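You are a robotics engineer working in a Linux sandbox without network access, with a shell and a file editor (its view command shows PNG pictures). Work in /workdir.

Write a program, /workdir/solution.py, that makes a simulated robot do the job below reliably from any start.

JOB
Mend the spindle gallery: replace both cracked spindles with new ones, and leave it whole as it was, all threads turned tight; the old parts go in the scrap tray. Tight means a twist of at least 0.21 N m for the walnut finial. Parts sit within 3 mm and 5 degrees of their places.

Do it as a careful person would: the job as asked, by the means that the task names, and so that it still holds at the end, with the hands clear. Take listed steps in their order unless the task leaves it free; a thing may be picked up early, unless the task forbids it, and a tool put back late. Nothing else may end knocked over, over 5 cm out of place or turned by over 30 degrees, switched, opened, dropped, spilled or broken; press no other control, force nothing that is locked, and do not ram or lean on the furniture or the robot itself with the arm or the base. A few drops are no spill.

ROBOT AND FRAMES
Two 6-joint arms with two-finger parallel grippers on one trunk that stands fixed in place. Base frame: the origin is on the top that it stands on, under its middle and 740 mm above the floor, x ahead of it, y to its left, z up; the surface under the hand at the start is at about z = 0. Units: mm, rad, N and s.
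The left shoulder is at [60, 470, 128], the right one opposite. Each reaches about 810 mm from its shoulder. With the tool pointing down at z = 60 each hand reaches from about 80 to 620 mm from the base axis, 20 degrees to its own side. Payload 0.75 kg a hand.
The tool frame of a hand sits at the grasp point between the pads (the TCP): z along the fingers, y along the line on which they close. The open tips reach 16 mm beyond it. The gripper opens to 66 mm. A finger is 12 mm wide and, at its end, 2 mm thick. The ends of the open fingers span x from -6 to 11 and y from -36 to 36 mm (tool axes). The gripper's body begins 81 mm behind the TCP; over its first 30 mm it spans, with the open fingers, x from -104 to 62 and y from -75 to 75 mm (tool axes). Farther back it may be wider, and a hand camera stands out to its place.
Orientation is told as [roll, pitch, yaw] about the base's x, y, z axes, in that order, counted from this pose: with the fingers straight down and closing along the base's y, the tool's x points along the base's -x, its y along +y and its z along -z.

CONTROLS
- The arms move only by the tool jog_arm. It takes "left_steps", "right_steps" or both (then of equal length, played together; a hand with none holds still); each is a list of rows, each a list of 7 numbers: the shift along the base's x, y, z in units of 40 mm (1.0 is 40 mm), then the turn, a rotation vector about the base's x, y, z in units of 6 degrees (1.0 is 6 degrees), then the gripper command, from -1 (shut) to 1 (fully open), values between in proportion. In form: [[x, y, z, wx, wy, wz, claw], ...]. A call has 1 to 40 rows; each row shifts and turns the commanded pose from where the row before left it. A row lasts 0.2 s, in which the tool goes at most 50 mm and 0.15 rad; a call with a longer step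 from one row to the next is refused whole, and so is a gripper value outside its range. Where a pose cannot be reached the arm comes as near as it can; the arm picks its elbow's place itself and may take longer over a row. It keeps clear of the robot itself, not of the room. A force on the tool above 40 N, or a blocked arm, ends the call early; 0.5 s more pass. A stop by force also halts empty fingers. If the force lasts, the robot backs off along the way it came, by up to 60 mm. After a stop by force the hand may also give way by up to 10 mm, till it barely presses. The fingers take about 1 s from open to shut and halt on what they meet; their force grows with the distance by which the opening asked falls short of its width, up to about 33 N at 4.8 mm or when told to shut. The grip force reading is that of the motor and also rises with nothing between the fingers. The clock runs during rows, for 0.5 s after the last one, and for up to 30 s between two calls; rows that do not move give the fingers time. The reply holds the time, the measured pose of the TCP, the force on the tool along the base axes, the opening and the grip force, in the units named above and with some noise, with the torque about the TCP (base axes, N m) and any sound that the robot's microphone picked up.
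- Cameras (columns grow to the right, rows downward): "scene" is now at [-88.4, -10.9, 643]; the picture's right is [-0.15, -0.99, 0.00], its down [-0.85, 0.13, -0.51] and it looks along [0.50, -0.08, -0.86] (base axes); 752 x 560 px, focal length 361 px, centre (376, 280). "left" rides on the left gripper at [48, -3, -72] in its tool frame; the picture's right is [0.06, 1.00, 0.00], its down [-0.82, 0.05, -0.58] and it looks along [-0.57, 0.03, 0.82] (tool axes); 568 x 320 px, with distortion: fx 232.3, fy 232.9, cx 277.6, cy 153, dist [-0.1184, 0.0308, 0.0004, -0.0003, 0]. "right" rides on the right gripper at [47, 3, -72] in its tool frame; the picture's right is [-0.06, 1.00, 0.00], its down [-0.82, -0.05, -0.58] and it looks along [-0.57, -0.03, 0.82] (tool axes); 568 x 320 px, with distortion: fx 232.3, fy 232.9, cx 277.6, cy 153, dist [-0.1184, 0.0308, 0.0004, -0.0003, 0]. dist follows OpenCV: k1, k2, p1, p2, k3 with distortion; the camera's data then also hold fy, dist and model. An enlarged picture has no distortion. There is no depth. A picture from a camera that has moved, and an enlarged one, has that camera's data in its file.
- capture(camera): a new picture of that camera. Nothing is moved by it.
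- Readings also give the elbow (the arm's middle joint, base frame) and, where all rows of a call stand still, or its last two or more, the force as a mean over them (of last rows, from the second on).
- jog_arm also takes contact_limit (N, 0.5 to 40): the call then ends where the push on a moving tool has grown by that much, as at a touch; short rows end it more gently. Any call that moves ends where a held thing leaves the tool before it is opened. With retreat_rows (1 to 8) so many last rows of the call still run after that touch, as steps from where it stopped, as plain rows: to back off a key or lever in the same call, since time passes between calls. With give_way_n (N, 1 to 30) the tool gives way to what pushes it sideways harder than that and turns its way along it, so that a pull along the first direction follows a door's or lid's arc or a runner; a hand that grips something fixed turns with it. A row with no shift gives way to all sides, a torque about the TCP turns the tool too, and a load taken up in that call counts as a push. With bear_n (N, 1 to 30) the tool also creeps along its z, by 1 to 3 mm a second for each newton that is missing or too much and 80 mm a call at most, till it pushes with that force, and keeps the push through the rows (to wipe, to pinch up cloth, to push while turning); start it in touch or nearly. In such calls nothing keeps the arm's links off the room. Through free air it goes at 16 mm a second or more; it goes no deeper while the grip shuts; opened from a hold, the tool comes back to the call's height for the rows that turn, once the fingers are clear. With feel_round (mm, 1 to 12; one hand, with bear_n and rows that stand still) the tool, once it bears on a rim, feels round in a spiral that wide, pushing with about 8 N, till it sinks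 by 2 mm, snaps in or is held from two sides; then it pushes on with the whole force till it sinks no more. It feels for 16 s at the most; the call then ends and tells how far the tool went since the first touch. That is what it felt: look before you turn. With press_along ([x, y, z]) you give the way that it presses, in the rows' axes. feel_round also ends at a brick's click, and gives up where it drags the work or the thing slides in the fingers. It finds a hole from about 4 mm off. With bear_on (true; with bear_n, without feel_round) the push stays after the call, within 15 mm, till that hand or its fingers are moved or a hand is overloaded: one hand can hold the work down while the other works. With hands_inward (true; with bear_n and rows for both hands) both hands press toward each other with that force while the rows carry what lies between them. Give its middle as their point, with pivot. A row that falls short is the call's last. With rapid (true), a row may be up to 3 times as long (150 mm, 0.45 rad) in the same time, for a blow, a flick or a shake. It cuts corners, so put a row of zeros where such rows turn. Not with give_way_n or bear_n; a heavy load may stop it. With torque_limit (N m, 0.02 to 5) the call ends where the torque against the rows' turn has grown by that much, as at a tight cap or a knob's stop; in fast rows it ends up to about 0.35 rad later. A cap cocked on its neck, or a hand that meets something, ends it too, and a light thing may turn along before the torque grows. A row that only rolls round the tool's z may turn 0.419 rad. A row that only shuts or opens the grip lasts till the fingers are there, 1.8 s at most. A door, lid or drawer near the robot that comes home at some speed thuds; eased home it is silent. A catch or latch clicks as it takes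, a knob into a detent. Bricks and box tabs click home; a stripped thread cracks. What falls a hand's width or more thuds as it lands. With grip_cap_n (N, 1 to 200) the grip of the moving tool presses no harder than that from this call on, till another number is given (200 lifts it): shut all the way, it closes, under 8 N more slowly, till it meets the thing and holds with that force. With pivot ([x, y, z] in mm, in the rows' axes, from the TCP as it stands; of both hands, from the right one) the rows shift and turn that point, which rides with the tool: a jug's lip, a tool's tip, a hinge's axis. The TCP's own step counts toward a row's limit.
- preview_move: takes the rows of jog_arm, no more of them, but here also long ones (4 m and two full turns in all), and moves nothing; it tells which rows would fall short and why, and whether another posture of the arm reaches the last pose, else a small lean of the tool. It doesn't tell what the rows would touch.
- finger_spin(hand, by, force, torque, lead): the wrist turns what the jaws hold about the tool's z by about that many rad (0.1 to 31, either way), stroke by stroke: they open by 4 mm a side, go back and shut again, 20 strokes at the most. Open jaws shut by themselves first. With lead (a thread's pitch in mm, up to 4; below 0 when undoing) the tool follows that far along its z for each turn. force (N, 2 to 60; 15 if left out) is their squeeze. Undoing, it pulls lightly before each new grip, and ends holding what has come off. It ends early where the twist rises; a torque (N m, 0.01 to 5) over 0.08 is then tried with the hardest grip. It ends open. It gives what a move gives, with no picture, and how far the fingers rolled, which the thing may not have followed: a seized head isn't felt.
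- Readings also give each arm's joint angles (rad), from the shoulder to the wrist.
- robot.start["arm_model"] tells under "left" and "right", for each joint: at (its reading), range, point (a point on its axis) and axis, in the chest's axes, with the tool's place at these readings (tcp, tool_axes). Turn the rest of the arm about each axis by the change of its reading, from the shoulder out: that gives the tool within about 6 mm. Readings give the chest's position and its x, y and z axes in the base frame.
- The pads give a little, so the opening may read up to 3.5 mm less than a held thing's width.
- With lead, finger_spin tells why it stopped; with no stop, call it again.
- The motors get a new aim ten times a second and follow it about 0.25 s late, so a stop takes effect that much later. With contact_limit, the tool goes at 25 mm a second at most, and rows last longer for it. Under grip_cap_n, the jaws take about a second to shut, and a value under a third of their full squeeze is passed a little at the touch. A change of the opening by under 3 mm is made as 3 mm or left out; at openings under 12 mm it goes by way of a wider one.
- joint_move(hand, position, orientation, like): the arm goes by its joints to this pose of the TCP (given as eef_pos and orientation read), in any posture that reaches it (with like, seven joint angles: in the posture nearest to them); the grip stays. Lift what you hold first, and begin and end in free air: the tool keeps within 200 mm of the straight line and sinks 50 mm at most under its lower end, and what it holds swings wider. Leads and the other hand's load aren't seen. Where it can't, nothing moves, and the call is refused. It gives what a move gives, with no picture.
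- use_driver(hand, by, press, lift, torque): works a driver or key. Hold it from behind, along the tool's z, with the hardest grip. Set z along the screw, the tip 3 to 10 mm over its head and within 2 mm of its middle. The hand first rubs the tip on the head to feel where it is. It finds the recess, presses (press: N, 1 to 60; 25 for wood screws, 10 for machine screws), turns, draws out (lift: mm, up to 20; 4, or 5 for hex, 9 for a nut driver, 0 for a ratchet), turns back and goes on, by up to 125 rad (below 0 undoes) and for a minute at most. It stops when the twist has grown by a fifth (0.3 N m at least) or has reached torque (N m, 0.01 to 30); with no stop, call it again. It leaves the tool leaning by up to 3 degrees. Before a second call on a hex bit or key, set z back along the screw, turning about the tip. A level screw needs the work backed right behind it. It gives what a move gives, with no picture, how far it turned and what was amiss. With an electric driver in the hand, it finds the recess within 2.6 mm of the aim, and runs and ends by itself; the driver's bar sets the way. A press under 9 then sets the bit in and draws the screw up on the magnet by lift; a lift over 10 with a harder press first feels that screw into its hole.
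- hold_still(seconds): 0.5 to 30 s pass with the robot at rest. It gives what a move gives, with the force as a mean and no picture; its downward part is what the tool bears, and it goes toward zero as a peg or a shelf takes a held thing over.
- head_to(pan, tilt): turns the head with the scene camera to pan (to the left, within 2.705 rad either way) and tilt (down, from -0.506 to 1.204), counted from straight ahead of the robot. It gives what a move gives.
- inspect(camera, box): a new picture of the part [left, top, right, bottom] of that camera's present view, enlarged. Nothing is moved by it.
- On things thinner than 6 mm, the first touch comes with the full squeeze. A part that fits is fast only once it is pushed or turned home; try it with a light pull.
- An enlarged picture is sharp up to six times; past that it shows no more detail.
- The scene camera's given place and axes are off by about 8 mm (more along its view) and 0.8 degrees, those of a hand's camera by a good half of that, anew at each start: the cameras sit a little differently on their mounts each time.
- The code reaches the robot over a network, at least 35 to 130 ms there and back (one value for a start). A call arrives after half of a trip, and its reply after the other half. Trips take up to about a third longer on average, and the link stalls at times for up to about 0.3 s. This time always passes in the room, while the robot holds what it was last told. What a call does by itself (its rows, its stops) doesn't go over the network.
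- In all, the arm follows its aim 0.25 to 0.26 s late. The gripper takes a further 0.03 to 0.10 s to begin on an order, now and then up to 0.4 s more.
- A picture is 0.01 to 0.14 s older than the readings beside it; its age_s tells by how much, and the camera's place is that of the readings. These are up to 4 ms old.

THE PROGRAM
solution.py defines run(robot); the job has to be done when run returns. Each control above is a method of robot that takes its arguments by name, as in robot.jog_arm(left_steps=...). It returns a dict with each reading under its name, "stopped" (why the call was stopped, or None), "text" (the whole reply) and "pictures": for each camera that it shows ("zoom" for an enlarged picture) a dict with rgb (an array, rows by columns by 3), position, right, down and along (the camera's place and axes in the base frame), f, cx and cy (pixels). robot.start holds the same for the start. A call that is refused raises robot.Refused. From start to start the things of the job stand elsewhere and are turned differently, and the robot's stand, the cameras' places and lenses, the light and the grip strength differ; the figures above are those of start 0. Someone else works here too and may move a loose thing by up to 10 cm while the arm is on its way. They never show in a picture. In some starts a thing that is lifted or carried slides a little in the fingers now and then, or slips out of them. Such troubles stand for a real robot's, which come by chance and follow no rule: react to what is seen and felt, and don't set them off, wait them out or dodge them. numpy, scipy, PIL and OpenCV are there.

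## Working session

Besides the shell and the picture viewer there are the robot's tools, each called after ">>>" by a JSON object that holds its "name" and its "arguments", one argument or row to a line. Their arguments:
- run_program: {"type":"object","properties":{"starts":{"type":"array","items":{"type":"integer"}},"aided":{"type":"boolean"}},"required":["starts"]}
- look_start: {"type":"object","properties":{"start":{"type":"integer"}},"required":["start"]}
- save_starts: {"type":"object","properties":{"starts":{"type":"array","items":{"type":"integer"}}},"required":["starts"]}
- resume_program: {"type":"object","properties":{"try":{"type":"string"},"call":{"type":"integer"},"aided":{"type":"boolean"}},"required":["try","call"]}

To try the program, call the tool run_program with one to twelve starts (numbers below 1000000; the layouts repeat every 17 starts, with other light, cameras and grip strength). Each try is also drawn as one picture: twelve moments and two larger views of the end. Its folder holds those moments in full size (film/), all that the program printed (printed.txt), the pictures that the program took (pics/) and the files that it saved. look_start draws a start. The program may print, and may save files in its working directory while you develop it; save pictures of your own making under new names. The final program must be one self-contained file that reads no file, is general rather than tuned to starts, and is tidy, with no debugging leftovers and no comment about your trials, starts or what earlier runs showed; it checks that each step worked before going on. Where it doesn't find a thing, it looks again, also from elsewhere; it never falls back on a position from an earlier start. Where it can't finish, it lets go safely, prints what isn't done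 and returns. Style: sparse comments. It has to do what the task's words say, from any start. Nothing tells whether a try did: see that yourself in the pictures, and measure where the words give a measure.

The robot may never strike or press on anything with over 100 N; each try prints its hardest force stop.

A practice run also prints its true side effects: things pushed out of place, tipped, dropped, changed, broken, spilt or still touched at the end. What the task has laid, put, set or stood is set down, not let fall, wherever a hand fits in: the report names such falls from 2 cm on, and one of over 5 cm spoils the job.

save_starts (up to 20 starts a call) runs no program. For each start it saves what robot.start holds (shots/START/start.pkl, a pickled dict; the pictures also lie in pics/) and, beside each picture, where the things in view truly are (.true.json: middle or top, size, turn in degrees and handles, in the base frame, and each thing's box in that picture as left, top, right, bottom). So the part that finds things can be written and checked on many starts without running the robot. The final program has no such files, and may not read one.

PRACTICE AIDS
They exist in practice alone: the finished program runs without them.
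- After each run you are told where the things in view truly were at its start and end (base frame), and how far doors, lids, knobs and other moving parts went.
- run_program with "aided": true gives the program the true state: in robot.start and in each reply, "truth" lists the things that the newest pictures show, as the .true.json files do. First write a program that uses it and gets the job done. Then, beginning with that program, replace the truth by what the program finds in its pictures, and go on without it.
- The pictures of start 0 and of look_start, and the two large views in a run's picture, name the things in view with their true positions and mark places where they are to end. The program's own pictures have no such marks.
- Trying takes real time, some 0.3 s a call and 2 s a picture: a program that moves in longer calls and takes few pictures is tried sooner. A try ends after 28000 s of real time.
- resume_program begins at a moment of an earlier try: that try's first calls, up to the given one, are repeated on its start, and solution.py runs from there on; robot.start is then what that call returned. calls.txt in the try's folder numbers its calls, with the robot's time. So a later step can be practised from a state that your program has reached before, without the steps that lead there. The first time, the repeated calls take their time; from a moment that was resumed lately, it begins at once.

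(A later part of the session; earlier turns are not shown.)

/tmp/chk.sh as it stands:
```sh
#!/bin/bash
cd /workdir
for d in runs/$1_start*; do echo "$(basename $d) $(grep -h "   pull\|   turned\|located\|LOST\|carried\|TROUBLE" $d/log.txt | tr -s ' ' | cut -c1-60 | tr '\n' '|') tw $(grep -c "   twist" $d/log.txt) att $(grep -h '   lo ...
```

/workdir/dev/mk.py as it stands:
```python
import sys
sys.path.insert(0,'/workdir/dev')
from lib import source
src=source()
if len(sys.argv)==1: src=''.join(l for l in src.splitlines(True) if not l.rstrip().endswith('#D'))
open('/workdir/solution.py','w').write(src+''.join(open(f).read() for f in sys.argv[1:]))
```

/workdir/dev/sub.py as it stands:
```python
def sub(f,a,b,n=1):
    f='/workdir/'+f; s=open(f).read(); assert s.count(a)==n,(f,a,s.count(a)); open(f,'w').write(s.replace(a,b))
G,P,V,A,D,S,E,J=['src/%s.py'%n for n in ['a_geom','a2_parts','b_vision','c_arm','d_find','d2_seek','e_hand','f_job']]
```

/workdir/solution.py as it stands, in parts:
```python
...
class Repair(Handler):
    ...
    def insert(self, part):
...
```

View /workdir/runs/092_start6042/film.png

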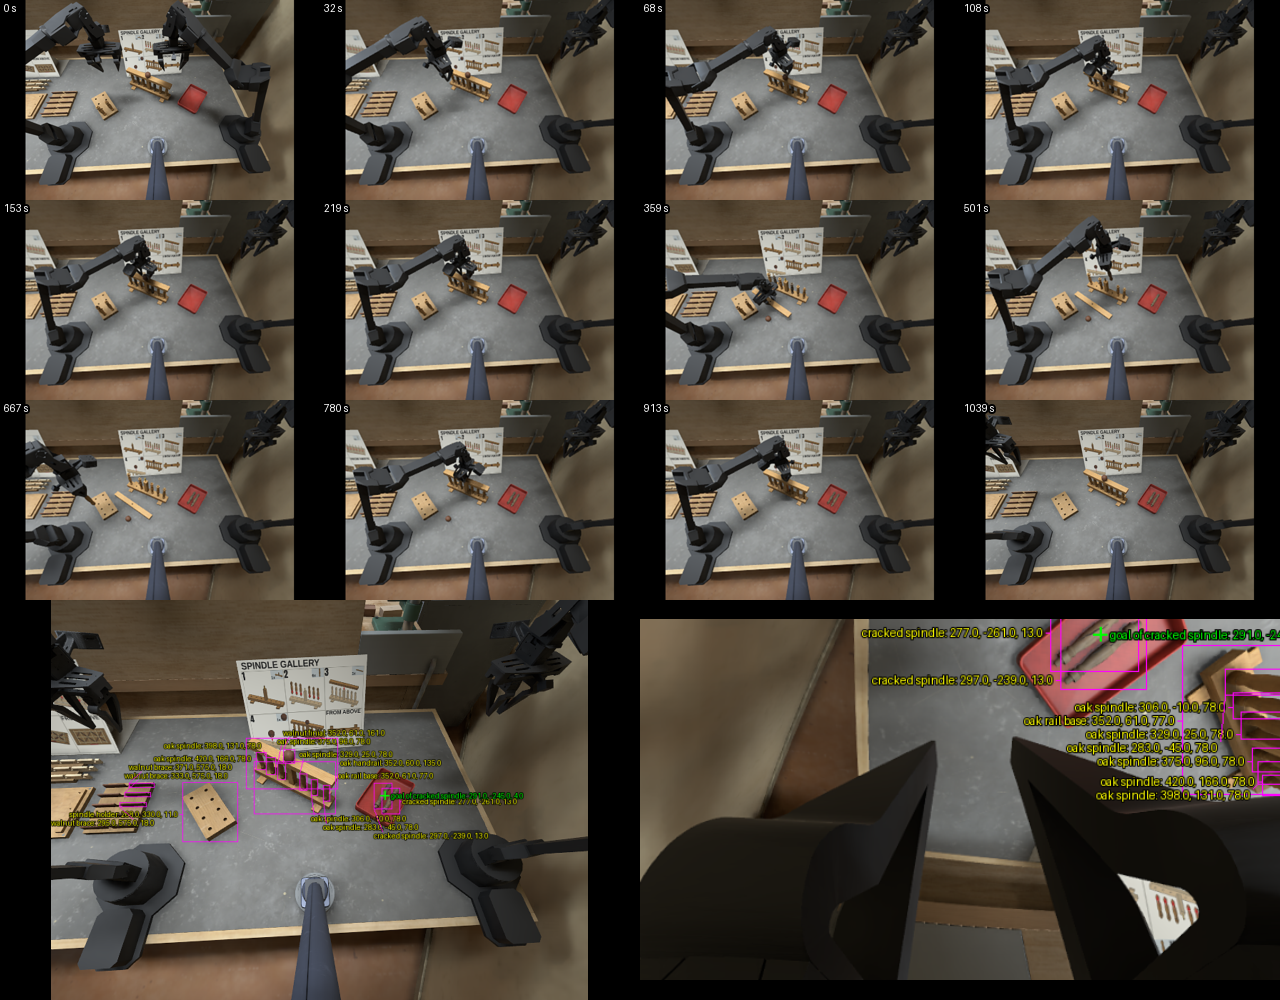

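```bash
cd /workdir; /tmp/chk.sh 092; rm -f runs/092_start*/look_*.pkl; rm -rf src_v12; cp -r src src_v12
```

```text
092_start6036  pull True 9.2 [320.91 -36.16 0.09] 0.0| turned True 0 [-0.51 -1.51 5.39] 2.85| tw 7 att 0
092_start6037  pull True 11.3 [255.92 21.05 -0.46] 0.1| turned True 0 [-0.87 0.46 4.59] 2.85| carried [ 7.63 -26.61 0. ] [261.19 7.68 0. ] 75.56248517065| tw 5 att 0
092_start6038  pull True 12.5 [283.85 65.95 -0.03] 0.1| turned True 0 [-2.18 -0.39 8.8 ] 2.84| pull True 13.0 [285.82 66.83 0.1 ] 0.1| turned True 1 [-0.8 -0.26 4.85] 2.84| tw 8 att 1
092_start6039  pull True 13.5 [192.48 44.68 -0.02] 0.1| turned True 0 [-0.71 0.29 5.47] 2.84| tw 6 att 0
092_start6040  pull True 14.1 [350.88 62.37 -0.39] 0.1| turned True 0 [-0.4 0.29 5.43] 2.84| tw 11 att 0
092_start6041  pull True 12.9 [239.34 -19.54 -0.05] 0.0| turned True 0 [ 0.06 -1.41 5.37] 2.85| tw 17 att 0
092_start6042  carried [-15. 15. 0.] [354.09 52.72 -0. ] 59.31378945905467| pull True 12.2 [353.28 52.64 -0.2 ] 0.0| turned True 0 [-1.01 0.23 4.81] 2.84| tw 11 att 0
092_start6043  pull True 14.3 [299.14 21.6 -0.1 ] 0.1| turned True 0 [-1.27 0.88 5.31] 2.84| tw 18 att 1
092_start6047  pull True 12.9 [342.82 72.1 0.36] 0.1| turned True 0 [-0.82 0.43 5.1 ] 2.85| tw 6 att 0
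```

>>> {"name": "run_program", "arguments": {
  "starts": [6044,6045,6046,6048,6049,6050,6051,6052,6053]
}}

```text
start 6044: the program ran to its end; ended at 1107 s after 544 calls; force stops 0; side effects: none; picture: runs/093_start6044/film.png
truly, at the start (base frame, mm): oak rail base middle [322.0, -37.0, 77.0], turned -50.0 degrees; oak spindle middle [241.0, 59.0, 78.0], turned -50.0 degrees; oak spindle middle [242.0, 259.0, 70.0], turned -107.0 degrees; oak spindle middle [295.0, -5.0, 78.0], turned -50.0 degrees; oak spindle middle [227.0, 212.0, 70.0], turned -107.0 degrees; oak spindle middle [376.0, -102.0, 78.0], turned -50.0 degrees; oak spindle middle [402.0, -134.0, 78.0], turned -50.0 degrees; oak handrail middle [322.0, -37.0, 135.0], turned -50.0 degrees; walnut finial middle [322.0, -37.0, 161.0], turned -50.0 degrees; cracked spindle middle [268.0, 27.0, 78.0], turned -50.0 degrees; cracked spindle middle [349.0, -70.0, 78.0], turned -50.0 degrees; scrap tray top [219.0, -316.0, 4.0], turned -123.0 degrees; spindle holder middle [300.0, 216.0, 11.0], turned -107.0 degrees; scrap tray middle [219.0, -316.0, 15.0], turned -123.0 degrees; leaflet middle [612.0, -27.0, 133.0], turned -95.0 degrees
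truly, at the end (base frame, mm): oak rail base middle [315.0, -47.0, 77.0], turned -50.0 degrees; oak spindle middle [234.0, 49.0, 78.0], turned -50.0 degrees; oak spindle middle [342.0, -79.0, 78.0], turned -87.0 degrees; oak spindle middle [288.0, -15.0, 78.0], turned -50.0 degrees; oak spindle middle [261.0, 17.0, 78.0], turned -111.0 degrees; oak spindle middle [369.0, -111.0, 78.0], turned -50.0 degrees; oak spindle middle [396.0, -143.0, 78.0], turned -50.0 degrees; oak handrail middle [315.0, -47.0, 135.0], turned -50.0 degrees; walnut finial middle [315.0, -47.0, 161.0], turned -127.0 degrees; cracked spindle middle [225.0, -306.0, 13.0], turned -122.0 degrees; cracked spindle middle [207.0, -334.0, 13.0], turned 57.0 degrees; scrap tray top [219.0, -316.0, 4.0], turned -123.0 degrees; walnut brace middle [333.0, 475.0, 18.0], turned -90.0 degrees; walnut brace middle [295.0, 475.0, 18.0], turned -90.0 degrees; walnut brace middle [371.0, 475.0, 18.0], turned -90.0 degrees; walnut brace middle [257.0, 475.0, 18.0], turned -90.0 degrees

start 6045: the program ran to its end; ended at 957 s after 461 calls; force stops 0; side effects: none; picture: runs/093_start6045/film.png
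truly, at the start (base frame, mm): oak rail base middle [278.0, -21.0, 77.0], turned -111.0 degrees; oak spindle middle [322.0, 97.0, 78.0], turned -111.0 degrees; oak spindle middle [130.0, 240.0, 70.0], turned -76.0 degrees; oak spindle middle [293.0, 18.0, 78.0], turned -111.0 degrees; oak spindle middle [142.0, 191.0, 70.0], turned -76.0 degrees; oak spindle middle [249.0, -100.0, 78.0], turned -111.0 degrees; oak spindle middle [234.0, -139.0, 78.0], turned -111.0 degrees; oak handrail middle [278.0, -21.0, 135.0], turned -111.0 degrees; walnut finial middle [278.0, -21.0, 161.0], turned -111.0 degrees; cracked spindle middle [308.0, 57.0, 78.0], turned -111.0 degrees; cracked spindle middle [264.0, -61.0, 78.0], turned -111.0 degrees; scrap tray top [194.0, -283.0, 4.0], turned -106.0 degrees; leaflet middle [502.0, 106.0, 133.0], turned -93.0 degrees; scrap tray middle [194.0, -283.0, 15.0], turned -106.0 degrees; spindle holder middle [203.0, 233.0, 11.0], turned -76.0 degrees
truly, at the end (base frame, mm): oak rail base middle [264.0, -41.0, 77.0], turned -110.0 degrees; oak spindle middle [307.0, 78.0, 78.0], turned -110.0 degrees; oak spindle middle [293.0, 38.0, 78.0], turned -76.0 degrees; oak spindle middle [278.0, -1.0, 78.0], turned -110.0 degrees; oak spindle middle [250.0, -80.0, 78.0], turned -91.0 degrees; oak spindle middle [235.0, -120.0, 78.0], turned -110.0 degrees; oak spindle middle [221.0, -159.0, 78.0], turned -110.0 degrees; oak handrail middle [264.0, -41.0, 135.0], turned -110.0 degrees; walnut finial middle [264.0, -41.0, 161.0], turned 7.0 degrees; cracked spindle middle [198.0, -268.0, 13.0], turned 74.0 degrees; cracked spindle middle [189.0, -299.0, 13.0], turned -105.0 degrees; scrap tray top [194.0, -283.0, 4.0], turned -106.0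 degrees; walnut brace middle [295.0, 575.0, 18.0], turned -90.0 degrees; walnut brace middle [333.0, 575.0, 18.0], turned -90.0 degrees; walnut brace middle [257.0, 575.0, 18.0], turned -90.0 degrees; walnut brace middle [371.0, 575.0, 18.0], turned -90.0 degrees

start 6046: the program ran to its end; ended at 968 s after 444 calls; force stops 0; side effects: none; picture: runs/093_start6046/film.png
truly, at the start (base frame, mm): oak rail base middle [193.0, -35.0, 77.0], turned -110.0 degrees; oak spindle middle [237.0, 83.0, 78.0], turned -110.0 degrees; oak spindle middle [215.0, 290.0, 70.0], turned -54.0 degrees; oak spindle middle [208.0, 4.0, 78.0], turned -110.0 degrees; oak spindle middle [244.0, 249.0, 70.0], turned -54.0 degrees; oak spindle middle [164.0, -114.0, 78.0], turned -110.0 degrees; oak spindle middle [149.0, -153.0, 78.0], turned -110.0 degrees; oak handrail middle [193.0, -35.0, 135.0], turned -110.0 degrees; walnut finial middle [193.0, -35.0, 161.0], turned -110.0 degrees; cracked spindle middle [222.0, 44.0, 78.0], turned -110.0 degrees; cracked spindle middle [178.0, -74.0, 78.0], turned -110.0 degrees; scrap tray top [283.0, -315.0, 4.0], turned -57.0 degrees; scrap tray middle [283.0, -315.0, 15.0], turned -57.0 degrees; leaflet middle [550.0, 91.0, 133.0], turned -99.0 degrees; spindle holder middle [285.0, 310.0, 11.0], turned -54.0 degrees
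truly, at the end (base frame, mm): oak rail base middle [188.0, -47.0, 77.0], turned -114.0 degrees; oak spindle middle [239.0, 68.0, 78.0], turned -114.0 degrees; oak spindle middle [170.0, -85.0, 78.0], turned -126.0 degrees; oak spindle middle [205.0, -9.0, 78.0], turned -114.0 degrees; oak spindle middle [222.0, 30.0, 78.0], turned -78.0 degrees; oak spindle middle [153.0, -124.0, 78.0], turned -114.0 degrees; oak spindle middle [136.0, -162.0, 78.0], turned -114.0 degrees; oak handrail middle [187.0, -47.0, 135.0], turned -114.0 degrees; walnut finial middle [188.0, -47.0, 161.0], turned -109.0 degrees; cracked spindle middle [300.0, -341.0, 13.0], turned 123.0 degrees; cracked spindle middle [274.0, -300.0, 13.0], turned 124.0 degrees; scrap tray top [283.0, -315.0, 4.0], turned -57.0 degrees; walnut brace middle [321.0, 575.0, 18.0], turned -90.0 degrees; spindle holder middle [285.0, 310.0, 11.0], turned -54.0 degrees; scrap tray middle [283.0, -315.0, 15.0], turned -57.0 degrees; walnut brace middle [283.0, 575.0, 18.0], turned -90.0 degrees

start 6048: the program ran to its end; ended at 946 s after 454 calls; force stops 0; side effects: none; picture: runs/093_start6048/film.png
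truly, at the start (base frame, mm): oak rail base middle [236.0, 65.0, 77.0], turned -162.0 degrees; oak spindle middle [356.0, 103.0, 78.0], turned -162.0 degrees; oak spindle middle [319.0, 358.0, 70.0], turned -107.0 degrees; oak spindle middle [276.0, 77.0, 78.0], turned -162.0 degrees; oak spindle middle [305.0, 310.0, 70.0], turned -107.0 degrees; oak spindle middle [116.0, 26.0, 78.0], turned -162.0 degrees; oak handrail middle [236.0, 65.0, 135.0], turned -162.0 degrees; walnut finial middle [236.0, 65.0, 161.0], turned -162.0 degrees; cracked spindle middle [316.0, 90.0, 78.0], turned -162.0 degrees; scrap tray top [268.0, -332.0, 4.0], turned -72.0 degrees; spindle holder middle [378.0, 314.0, 11.0], turned -107.0 degrees; scrap tray middle [268.0, -332.0, 15.0], turned -72.0 degrees; leaflet middle [536.0, 1.0, 133.0], turned -98.0 degrees; walnut brace middle [333.0, 575.0, 18.0], turned -90.0 degrees; walnut brace middle [295.0, 575.0, 18.0], turned -90.0 degrees; walnut brace middle [371.0, 575.0, 18.0], turned -90.0 degrees
truly, at the end (base frame, mm): oak rail base middle [230.0, 75.0, 77.0], turned -165.0 degrees; oak spindle middle [352.0, 107.0, 78.0], turned -165.0 degrees; oak spindle middle [190.0, 64.0, 78.0], turned 147.0 degrees; oak spindle middle [271.0, 85.0, 78.0], turned -165.0 degrees; oak spindle middle [312.0, 96.0, 78.0], turned -103.0 degrees; oak spindle middle [149.0, 54.0, 78.0], turned -165.0 degrees; oak spindle middle [109.0, 43.0, 78.0], turned -165.0 degrees; oak handrail middle [230.0, 75.0, 135.0], turned -165.0 degrees; walnut finial middle [230.0, 75.0, 161.0], turned 114.0 degrees; cracked spindle middle [265.0, -323.0, 13.0], turned 109.0 degrees; cracked spindle middle [275.0, -355.0, 13.0], turned 109.0 degrees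; scrap tray top [268.0, -332.0, 4.0], turned -72.0 degrees; scrap tray middle [268.0, -332.0, 15.0], turned -72.0 degrees; walnut brace middle [333.0, 575.0, 18.0], turned -90.0 degrees; walnut brace middle [295.0, 575.0, 18.0], turned -90.0 degrees; spindle holder middle [378.0, 314.0, 11.0], turned -107.0 degrees

start 6049: the program ran to its end; ended at 924 s after 448 calls; force stops 0; side effects: none; picture: runs/093_start6049/film.png
truly, at the start (base frame, mm): oak rail base middle [185.0, 26.0, 77.0], turned -61.0 degrees; oak spindle middle [124.0, 136.0, 78.0], turned -61.0 degrees; oak spindle middle [230.0, 367.0, 70.0], turned -119.0 degrees; oak spindle middle [165.0, 63.0, 78.0], turned -61.0 degrees; oak spindle middle [205.0, 324.0, 70.0], turned -119.0 degrees; oak spindle middle [226.0, -47.0, 78.0], turned -61.0 degrees; oak spindle middle [247.0, -84.0, 78.0], turned -61.0 degrees; oak handrail middle [185.0, 26.0, 135.0], turned -61.0 degrees; walnut finial middle [185.0, 26.0, 161.0], turned -61.0 degrees; cracked spindle middle [145.0, 100.0, 78.0], turned -61.0 degrees; cracked spindle middle [206.0, -10.0, 78.0], turned -61.0 degrees; scrap tray top [303.0, -334.0, 4.0], turned -98.0 degrees; spindle holder middle [278.0, 312.0, 11.0], turned -119.0 degrees; scrap tray middle [303.0, -334.0, 15.0], turned -98.0 degrees; leaflet middle [560.0, -13.0, 133.0], turned -79.0 degrees
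truly, at the end (base frame, mm): oak rail base middle [179.0, 44.0, 77.0], turned -59.0 degrees; oak spindle middle [114.0, 152.0, 78.0], turned -59.0 degrees; oak spindle middle [136.0, 116.0, 78.0], turned 158.0 degrees; oak spindle middle [157.0, 80.0, 78.0], turned -59.0 degrees; oak spindle middle [201.0, 8.0, 78.0], turned 177.0 degrees; oak spindle middle [223.0, -28.0, 78.0], turned -59.0 degrees; oak spindle middle [245.0, -64.0, 78.0], turned -59.0 degrees; oak handrail middle [179.0, 44.0, 135.0], turned -59.0 degrees; walnut finial middle [179.0, 44.0, 161.0], turned -9.0 degrees; cracked spindle middle [305.0, -316.0, 13.0], turned -98.0 degrees; cracked spindle middle [301.0, -354.0, 13.0], turned -98.0 degrees; scrap tray top [303.0, -334.0, 4.0], turned -98.0 degrees; scrap tray middle [303.0, -334.0, 15.0], turned -98.0 degrees; spindle holder middle [277.0, 312.0, 11.0], turned -119.0 degrees; walnut brace middle [295.0, 575.0, 18.0], turned -90.0 degrees; walnut brace middle [333.0, 575.0, 18.0], turned -90.0 degrees

start 6050: the program ran to its end; ended at 1025 s after 498 calls; force stops 0; side effects: none; picture: runs/093_start6050/film.png
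truly, at the start (base frame, mm): oak rail base middle [418.0, 9.0, 77.0], turned -71.0 degrees; oak spindle middle [377.0, 128.0, 78.0], turned -71.0 degrees; oak spindle middle [186.0, 267.0, 70.0], turned -62.0 degrees; oak spindle middle [404.0, 49.0, 78.0], turned -71.0 degrees; oak spindle middle [209.0, 222.0, 70.0], turned -62.0 degrees; oak spindle middle [445.0, -70.0, 78.0], turned -71.0 degrees; oak spindle middle [459.0, -110.0, 78.0], turned -71.0 degrees; oak handrail middle [418.0, 9.0, 135.0], turned -71.0 degrees; walnut finial middle [418.0, 9.0, 161.0], turned -71.0 degrees; cracked spindle middle [391.0, 89.0, 78.0], turned -71.0 degrees; cracked spindle middle [431.0, -30.0, 78.0], turned -71.0 degrees; scrap tray top [348.0, -312.0, 4.0], turned -76.0 degrees; spindle holder middle [259.0, 276.0, 11.0], turned -62.0 degrees; scrap tray middle [348.0, -312.0, 15.0], turned -76.0 degrees; leaflet middle [632.0, 58.0, 133.0], turned -89.0 degrees
truly, at the end (base frame, mm): oak rail base middle [409.0, 16.0, 77.0], turned -73.0 degrees; oak spindle middle [371.0, 136.0, 78.0], turned -73.0 degrees; oak spindle middle [422.0, -24.0, 78.0], turned -66.0 degrees; oak spindle middle [397.0, 56.0, 78.0], turned -73.0 degrees; oak spindle middle [384.0, 97.0, 78.0], turned -66.0 degrees; oak spindle middle [434.0, -64.0, 78.0], turned -73.0 degrees; oak spindle middle [447.0, -104.0, 78.0], turned -73.0 degrees; oak handrail middle [409.0, 16.0, 135.0], turned -73.0 degrees; walnut finial middle [409.0, 16.0, 161.0], turned 1.0 degrees; cracked spindle middle [353.0, -330.0, 13.0], turned 104.0 degrees; cracked spindle middle [344.0, -295.0, 13.0], turned 104.0 degrees; scrap tray top [348.0, -312.0, 4.0], turned -76.0 degrees; walnut brace middle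 [333.0, 575.0, 18.0], turned -90.0 degrees; walnut brace middle [295.0, 575.0, 18.0], turned -90.0 degrees; scrap tray middle [348.0, -312.0, 15.0], turned -76.0 degrees; walnut brace middle [371.0, 575.0, 18.0], turned -90.0 degrees

start 6051: the program ran to its end; ended at 963 s after 477 calls; force stops 0; side effects: none; picture: runs/093_start6051/film.png
truly, at the start (base frame, mm): oak rail base middle [198.0, 6.0, 77.0], turned -62.0 degrees; oak spindle middle [138.0, 117.0, 78.0], turned -62.0 degrees; oak spindle middle [248.0, 274.0, 70.0], turned -98.0 degrees; oak spindle middle [178.0, 43.0, 78.0], turned -62.0 degrees; oak spindle middle [241.0, 225.0, 70.0], turned -98.0 degrees; oak spindle middle [237.0, -68.0, 78.0], turned -62.0 degrees; oak spindle middle [257.0, -105.0, 78.0], turned -62.0 degrees; oak handrail middle [198.0, 6.0, 135.0], turned -62.0 degrees; walnut finial middle [198.0, 6.0, 161.0], turned -62.0 degrees; cracked spindle middle [158.0, 80.0, 78.0], turned -62.0 degrees; cracked spindle middle [218.0, -31.0, 78.0], turned -62.0 degrees; scrap tray top [221.0, -312.0, 4.0], turned -113.0 degrees; spindle holder middle [313.0, 240.0, 11.0], turned -98.0 degrees; scrap tray middle [221.0, -312.0, 15.0], turned -113.0 degrees; leaflet middle [579.0, -8.0, 133.0], turned -88.0 degrees
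truly, at the end (base frame, mm): oak rail base middle [199.0, 19.0, 77.0], turned -64.0 degrees; oak spindle middle [144.0, 133.0, 78.0], turned -64.0 degrees; oak spindle middle [217.0, -18.0, 78.0], turned -168.0 degrees; oak spindle middle [181.0, 57.0, 78.0], turned -64.0 degrees; oak spindle middle [163.0, 95.0, 78.0], turned 87.0 degrees; oak spindle middle [236.0, -56.0, 78.0], turned -64.0 degrees; oak spindle middle [254.0, -94.0, 78.0], turned -64.0 degrees; oak handrail middle [199.0, 19.0, 135.0], turned -64.0 degrees; walnut finial middle [199.0, 19.0, 161.0], turned 59.0 degrees; cracked spindle middle [214.0, -326.0, 13.0], turned -113.0 degrees; cracked spindle middle [232.0, -285.0, 13.0], turned -113.0 degrees; scrap tray top [221.0, -312.0, 4.0], turned -113.0 degrees; walnut brace middle [333.0, 575.0, 18.0], turned -90.0 degrees; walnut brace middle [295.0, 575.0, 18.0], turned -90.0 degrees; walnut brace middle [371.0, 575.0, 18.0], turned -90.0 degrees; walnut brace middle [257.0, 575.0, 18.0], turned -90.0 degrees

start 6052: the program ran to its end; ended at 962 s after 461 calls; force stops 0; side effects: none; picture: runs/093_start6052/film.png
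truly, at the start (base frame, mm): oak rail base middle [258.0, -34.0, 77.0], turned -51.0 degrees; oak spindle middle [178.0, 64.0, 78.0], turned -51.0 degrees; oak spindle middle [205.0, 232.0, 70.0], turned -90.0 degrees; oak spindle middle [231.0, -1.0, 78.0], turned -51.0 degrees; oak spindle middle [205.0, 182.0, 70.0], turned -90.0 degrees; oak spindle middle [311.0, -99.0, 78.0], turned -51.0 degrees; oak spindle middle [337.0, -131.0, 78.0], turned -51.0 degrees; oak handrail middle [258.0, -34.0, 135.0], turned -51.0 degrees; walnut finial middle [258.0, -34.0, 161.0], turned -51.0 degrees; cracked spindle middle [205.0, 31.0, 78.0], turned -51.0 degrees; cracked spindle middle [284.0, -66.0, 78.0], turned -51.0 degrees; scrap tray top [319.0, -339.0, 4.0], turned -102.0 degrees; spindle holder middle [274.0, 207.0, 11.0], turned -90.0 degrees; scrap tray middle [319.0, -339.0, 15.0], turned -102.0 degrees; leaflet middle [571.0, 58.0, 133.0], turned -106.0 degrees
truly, at the end (base frame, mm): oak rail base middle [250.0, -41.0, 77.0], turned -52.0 degrees; oak spindle middle [173.0, 58.0, 78.0], turned -52.0 degrees; oak spindle middle [276.0, -74.0, 78.0], turned -81.0 degrees; oak spindle middle [224.0, -8.0, 78.0], turned -52.0 degrees; oak spindle middle [198.0, 25.0, 78.0], turned -96.0 degrees; oak spindle middle [301.0, -107.0, 78.0], turned -52.0 degrees; oak spindle middle [327.0, -140.0, 78.0], turned -52.0 degrees; oak handrail middle [250.0, -41.0, 135.0], turned -52.0 degrees; walnut finial middle [250.0, -41.0, 161.0], turned -18.0 degrees; cracked spindle middle [325.0, -311.0, 13.0], turned -102.0 degrees; cracked spindle middle [317.0, -354.0, 13.0], turned -102.0 degrees; scrap tray top [319.0, -339.0, 4.0], turned -102.0 degrees; scrap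 tray middle [319.0, -339.0, 15.0], turned -102.0 degrees; walnut brace middle [333.0, 575.0, 18.0], turned -90.0 degrees; walnut brace middle [295.0, 575.0, 18.0], turned -90.0 degrees; walnut brace middle [371.0, 575.0, 18.0], turned -90.0 degrees

start 6053: the program ran to its end; ended at 980 s after 477 calls; force stops 0; side effects: none; picture: runs/093_start6053/film.png
truly, at the start (base frame, mm): oak rail base middle [323.0, -38.0, 77.0], turned -128.0 degrees; oak spindle middle [401.0, 62.0, 78.0], turned -128.0 degrees; oak spindle middle [280.0, 292.0, 70.0], turned -99.0 degrees; oak spindle middle [349.0, -5.0, 78.0], turned -128.0 degrees; oak spindle middle [272.0, 243.0, 70.0], turned -99.0 degrees; oak spindle middle [271.0, -104.0, 78.0], turned -128.0 degrees; oak spindle middle [245.0, -137.0, 78.0], turned -128.0 degrees; oak handrail middle [323.0, -38.0, 135.0], turned -128.0 degrees; walnut finial middle [323.0, -38.0, 161.0], turned -128.0 degrees; cracked spindle middle [375.0, 29.0, 78.0], turned -128.0 degrees; cracked spindle middle [297.0, -71.0, 78.0], turned -128.0 degrees; scrap tray top [300.0, -309.0, 4.0], turned -120.0 degrees; spindle holder middle [344.0, 256.0, 11.0], turned -99.0 degrees; scrap tray middle [300.0, -309.0, 15.0], turned -120.0 degrees; leaflet middle [621.0, -6.0, 133.0], turned -88.0 degrees
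truly, at the end (base frame, mm): oak rail base middle [310.0, -57.0, 77.0], turned -127.0 degrees; oak spindle middle [387.0, 44.0, 78.0], turned -128.0 degrees; oak spindle middle [361.0, 10.0, 78.0], turned -146.0 degrees; oak spindle middle [336.0, -23.0, 78.0], turned -127.0 degrees; oak spindle middle [285.0, -90.0, 78.0], turned -160.0 degrees; oak spindle middle [259.0, -123.0, 78.0], turned -127.0 degrees; oak spindle middle [234.0, -157.0, 78.0], turned -127.0 degrees; oak handrail middle [310.0, -56.0, 135.0], turned -127.0 degrees; walnut finial middle [310.0, -57.0, 161.0], turned 81.0 degrees; cracked spindle middle [309.0, -294.0, 13.0], turned 60.0 degrees; cracked spindle middle [291.0, -324.0, 13.0], turned -120.0 degrees; scrap tray top [300.0, -309.0, 4.0], turned -120.0 degrees; scrap tray middle [300.0, -309.0, 15.0], turned -120.0 degrees; walnut brace middle [333.0, 575.0, 18.0], turned -90.0 degrees; walnut brace middle [295.0, 575.0, 18.0], turned -90.0 degrees; walnut brace middle [371.0, 575.0, 18.0], turned -90.0 degrees
```

```bash
cd /workdir; /tmp/chk.sh 093; rm -f runs/093_start*/look_*.pkl; python3 dev/mk.py; python3 -m py_compile solution.py; python3 /tmp/unused.py; grep -n "print(\|say(\|truth\|FORCE_PULL\|#D\|open(\|pickle\|QUIET\|checkpoint" solution.py; wc -l solution.py; awk 'length>130' solution.py | wc -l; sed -n 1,30p solution.py; grep -n "#" solution.py | grep -v "# ----" | cut -c1-170
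```

```text
093_start6044  pull True 12.2 [316.38 -37.7 -0.13] 0.0| turned True 0 [ 0.23 -1.95 5.45] 2.84| tw 11 att 0
093_start6045  pull True 15.8 [264.58 -33.24 0.05] 0.1| turned True 0 [-0.14 -0.82 5.21] 2.84| tw 19 att 0
093_start6046  pull True 15.0 [183.14 -42.18 -0.07] 0.1| turned True 0 [ 0.23 -1.75 5.08] 2.84| tw 9 att 0
093_start6048  pull True 14.4 [238.8 63.13 0.28] 0.0| turned True 0 [-0.74 0.07 5.73] 2.84| tw 8 att 0
093_start6049  pull True 12.8 [183.1 36.36 -0.12] 0.0| turned True 0 [-1.19 1.34 5.68] 2.84| tw 7 att 0
093_start6050  carried [-55. 60. 0.] [364.43 66.39 -0. ] -71.4472745726824| pull True 11.9 [360.23 71.15 -0.19] 0.0| turned True 0 [-0.65 -0.13 5.64] 2.84| carried [ 50.95 -57.64 -0. ] [411.58 14.04 0. ] -72.6103741| tw 12 att 0
093_start6051  pull True 14.2 [194.86 11.61 0.01] 0.0| turned True 0 [-0.99 0.96 5.38] 2.84| tw 6 att 0
093_start6052  pull True 14.0 [251.12 -39.15 0.09] 0.1| turned True 0 [ 0.07 -1.31 4.88] 2.85| tw 6 att 0
093_start6053  pull True 12.6 [322.81 -46.18 -0.17] 0.0| turned True 0 [ 0.6 -0.43 5.95] 2.85| tw 16 att 0
unused def run 2340
unused arg hides eye 208
unused arg edges eye 220
unused arg edges step 220
unused arg edges eye 245
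2317:        print("Not done:", "; ".join(self.undone()))
2328:                print("Trouble:", trouble)
2341 solution.py
0
"""Mend the spindle gallery: swap both cracked spindles, refit the handrail, tighten the finial."""
import contextlib
import copy
import functools
import itertools

import cv2
import numpy as np
from scipy.spatial.distance import cdist
from scipy.spatial.transform import Rotation

DEG = np.pi / 180
UP = np.array([0.0, 0.0, 1.0])
RANDOM = np.random.default_rng(0)


class Trouble(Exception):
    """A step could not be done."""


class OutOfReach(Trouble):
    """A hand has no pose from which to do a step."""


# ---------------------------------------------------------------- poses

def turn(v):
    return cv2.Rodrigues(np.asarray(v, float))[0]


1148:            for _ in range(2):  # again from the place found, so that a poor guess does not bend the camera's pose
1642:        if part is self.finial and tilt_of(rest) > 1:  # its top toward the arm, so that the next grasp can stand it up
1674:TIGHT = 0.37  # N m as the motors read it, friction included
1714:            if not found and thing in self.cracked:  # the gallery can be mended without it
1897:            arm.press(1)  # under a pull, opening fingers can catch below the bulge
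1910:        angle = np.clip(angle, -37 * step, 37 * step)  # one call, as each call takes the twist it starts with for zero
```

```bash
cd /workdir; a=$(grep -n "def regrip" solution.py | cut -d: -f1); b=$(grep -n "def screw_down" solution.py | cut -d: -f1); sed -n "${a},${b}p" solution.py
```

```text
    def regrip(self, arm, twist, offset=0.0):
        """Take the finial on its stud afresh, with the wrist at this angle."""
        if np.linalg.norm(arm.hand.at - self.finial.at - UP * FINIAL_GRIP) > 12:
            self.reach_for(arm, self.finial, lambda: self.finial_grasp(arm, 0.0, offset), 55)
        elif arm.claw == -1:
            arm.press(1)  # under a pull, opening fingers can catch below the bulge
            arm.grip(52)
        if abs(twist - arm.twist) > 0.05:
            arm.roll(twist - arm.twist, 0.4)
        self.belief.loosen(self.finial, spread(0, 0, 0, 0.1))
        self.belief.loosen(self.base, flat(1.0, 1.0))
        self.settle(arm, self.finial, lambda: self.finial_grasp(arm, twist, offset), 0.8)
        self.shut_on(arm, self.finial, 33)

    def stroke(self, arm, angle, step, torque, force=3.5):
        """Turn the finial on its stud, bearing down so that the gallery stays put."""
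        arm.press(force)
        before = arm.twist
        angle = np.clip(angle, -37 * step, 37 * step)  # one call, as each call takes the twist it starts with for zero
        stopped = arm.roll(angle, step, torque_limit=torque)
        self.finial.T = shifted(self.finial.T, UP * PITCH * (before - arm.twist) / (2 * np.pi))
        return stopped

    def leave_on_stud(self, arm):
        """The held finial hangs on the first turn of the thread."""
        height = np.clip(self.finial_height(), THREAD_LENGTH - PITCH, THREAD_LENGTH)
        self.disown(arm, self.finial, self.base, pose(UP * (RAIL_TOP + height)))
        self.belief.loosen(self.finial, spread(0, 0, 0, 0.4))

    def comes_off(self, arm):
        """Pull on the held finial, and see whether it leaves the gallery behind; else set both down again."""
        base = self.base
        arm.press(0)
        start, saved = arm.hand.T, self.belief.save()
        self.lift(arm, 14)
        views = [self.view(arm), self.view(around=self.gallery_box())]
        seen = self.best_fit(base, views, [base.T, shifted(base.T, UP * 9)], spread(2, 1, 3, 3))
        stays = seen and base.at[2] < 3.5
        self.belief.restore(saved)
        if not stays:
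            arm.move(shifted(start, -UP * 4), step=2.0, learn=False)
            self.leave_on_stud(arm)
        return stays

    def unscrew(self):
        arm = self.stud_arm
        self.regrip(arm, 0.0, PAD_MIDDLE)
        self.stroke(arm, -1.0, 0.05, 0.6, 5)
        for _ in range(16):
            self.regrip(arm, ROLL_LIMIT)
            height = self.finial_height()
            last = height > SURELY_ON - 0.3
            angle = ROLL_LIMIT + arm.twist
            self.stroke(arm, -(angle if last else min(angle, (SURELY_ON - height) / PITCH * 2 * np.pi)), 0.3, 0.2)
            if last:
                arm.press(0)
                self.belief.loosen(self.finial, spread(0, 0, 0, 0.5))
                self.belief.loosen(self.base, flat(1.0, 1.0))
                self.find(arm, self.base)
                self.own(arm, self.finial)
                if self.comes_off(arm):
                    return self.lift(arm, 15)
        raise Trouble("the finial does not come off")

    def set_finial_aside(self, arm):
        """Stand it on the bench, leaving room for the handrail."""
        rail, user, reserved = self.rail, self.stud_arm, []
        if rail.parent is self.base and not self.swapped():
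            reserved = [Node(rail.name, self.spot_for(user, rail, inv(grasp_at(UP * RAIL_GRIP, 0.0)), user), RAIL)]
        self.put_aside(arm, self.finial, user, reserved)

    def lower_in(self, arm, part, seat, over, top, watch, depth=5.0, then=None):
        """Lower a held part past the height at which it meets its seat. over(h) holds it h above the seat."""
        lead = np.zeros(3)

        def offset():
            return part.at - apply(self.base.world, seat)

        def inside():
            self.belief.loosen(part, in_fingers(part, 0.5, 0.7, 0.2))
            watch()
            return offset()[2] < top - max(1.8, np.hypot(*offset()[:2]))

        for attempt in range(8):
            for _ in range(3):
                arm.home(shifted(over(top + 2.5), lead), 0.45)
                watch()
                if np.hypot(*(offset() - lead)[:2]) < 0.6 and abs(offset()[2] - top - 2.5) < 1.5:
                    break
            arm.move(shifted(over(top - depth), lead), step=1.2, learn=False)
            entered, miss = inside(), offset() * [1, 1, 0]
            if then and (entered or np.linalg.norm(miss) < 1.8):
                entered = then(attempt)
            if entered:
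                return
            lead = lead - 0.6 * miss if np.linalg.norm(miss - lead) > 1 else 1.3 * heading(2.4 * attempt)
            lead = lead / max(1, np.linalg.norm(lead) / 2.5)
            arm.move(shifted(arm.hand.T, UP * 4), step=2.0, learn=False)
        self.misfits += 1
        raise Trouble(f"the {part.name} does not go in")

    def start_thread(self, arm):
        part = self.finial

        def over(height):
            p = apply(self.base.world, UP * (RAIL_TOP + height))
            q = arm.solve(upright_at(part.T, p, arm.azimuth(p)))
            if q is None:
                raise OutOfReach("the stud is out of reach")
            return upright_at(part.T, p, arm.azimuth(p) + ROLL_LIMIT + arm.spin * q[5])

        def first_turn(attempt):
            """Tells whether the thread has caught: plain to see, or else shown by a pull."""
            arm.press(min(4.0 + 2 * attempt, 9))
            arm.roll(ROLL_LIMIT - arm.twist, 0.2, torque_limit=0.2)
            self.belief.loosen(part, in_fingers(part, 0.5, 0.7, 0.2))
            seen = self.look(arm, self.base)
            x, y, z = part.at - apply(self.base.world, UP * RAIL_TOP)
            if seen and z < THREAD_LENGTH - 0.2 and np.hypot(x, y) < 2.5:
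                self.leave_on_stud(arm)
            elif self.comes_off(arm):
                arm.roll(-ROLL_LIMIT - arm.twist, 0.2)
            return part.parent is self.base

        self.park(self.other(arm))
        self.travel(arm, self.above(arm, over(10) @ pose([-30, 0, 0]), 40))
        self.belief.loosen(part, in_fingers(part, 1.5, 2))
        if not self.look(arm, self.base):
            self.find(arm, self.base, more=[self.view(around=self.gallery_box())])
        if not self.well_held(part):
            return
        arm.move(self.above(arm, over(10), 15), over(16))
        self.lower_in(arm, part, UP * RAIL_TOP, over, STUD_TOP - RAIL_TOP, lambda: self.find(arm, self.base), 5, first_turn)

    def screw_down(self):
```

```bash
cd /workdir; python3 - <<'EOF'
import sys; sys.path.insert(0,'/workdir/dev')
from sub import *
sub(J,'"""The held finial hangs on the first turn of the thread."""','"""From now on the held finial counts as caught on the first turn of the thread."""')
EOF
python3 dev/mk.py; python3 -m py_compile solution.py; rm -rf src_v12; cp -r src src_v12; cp solution.py /workdir/dev/clean_v12.py; md5sum solution.py
```

```text
f07518d900d816d594a2c2d2f66c8b20  solution.py
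```

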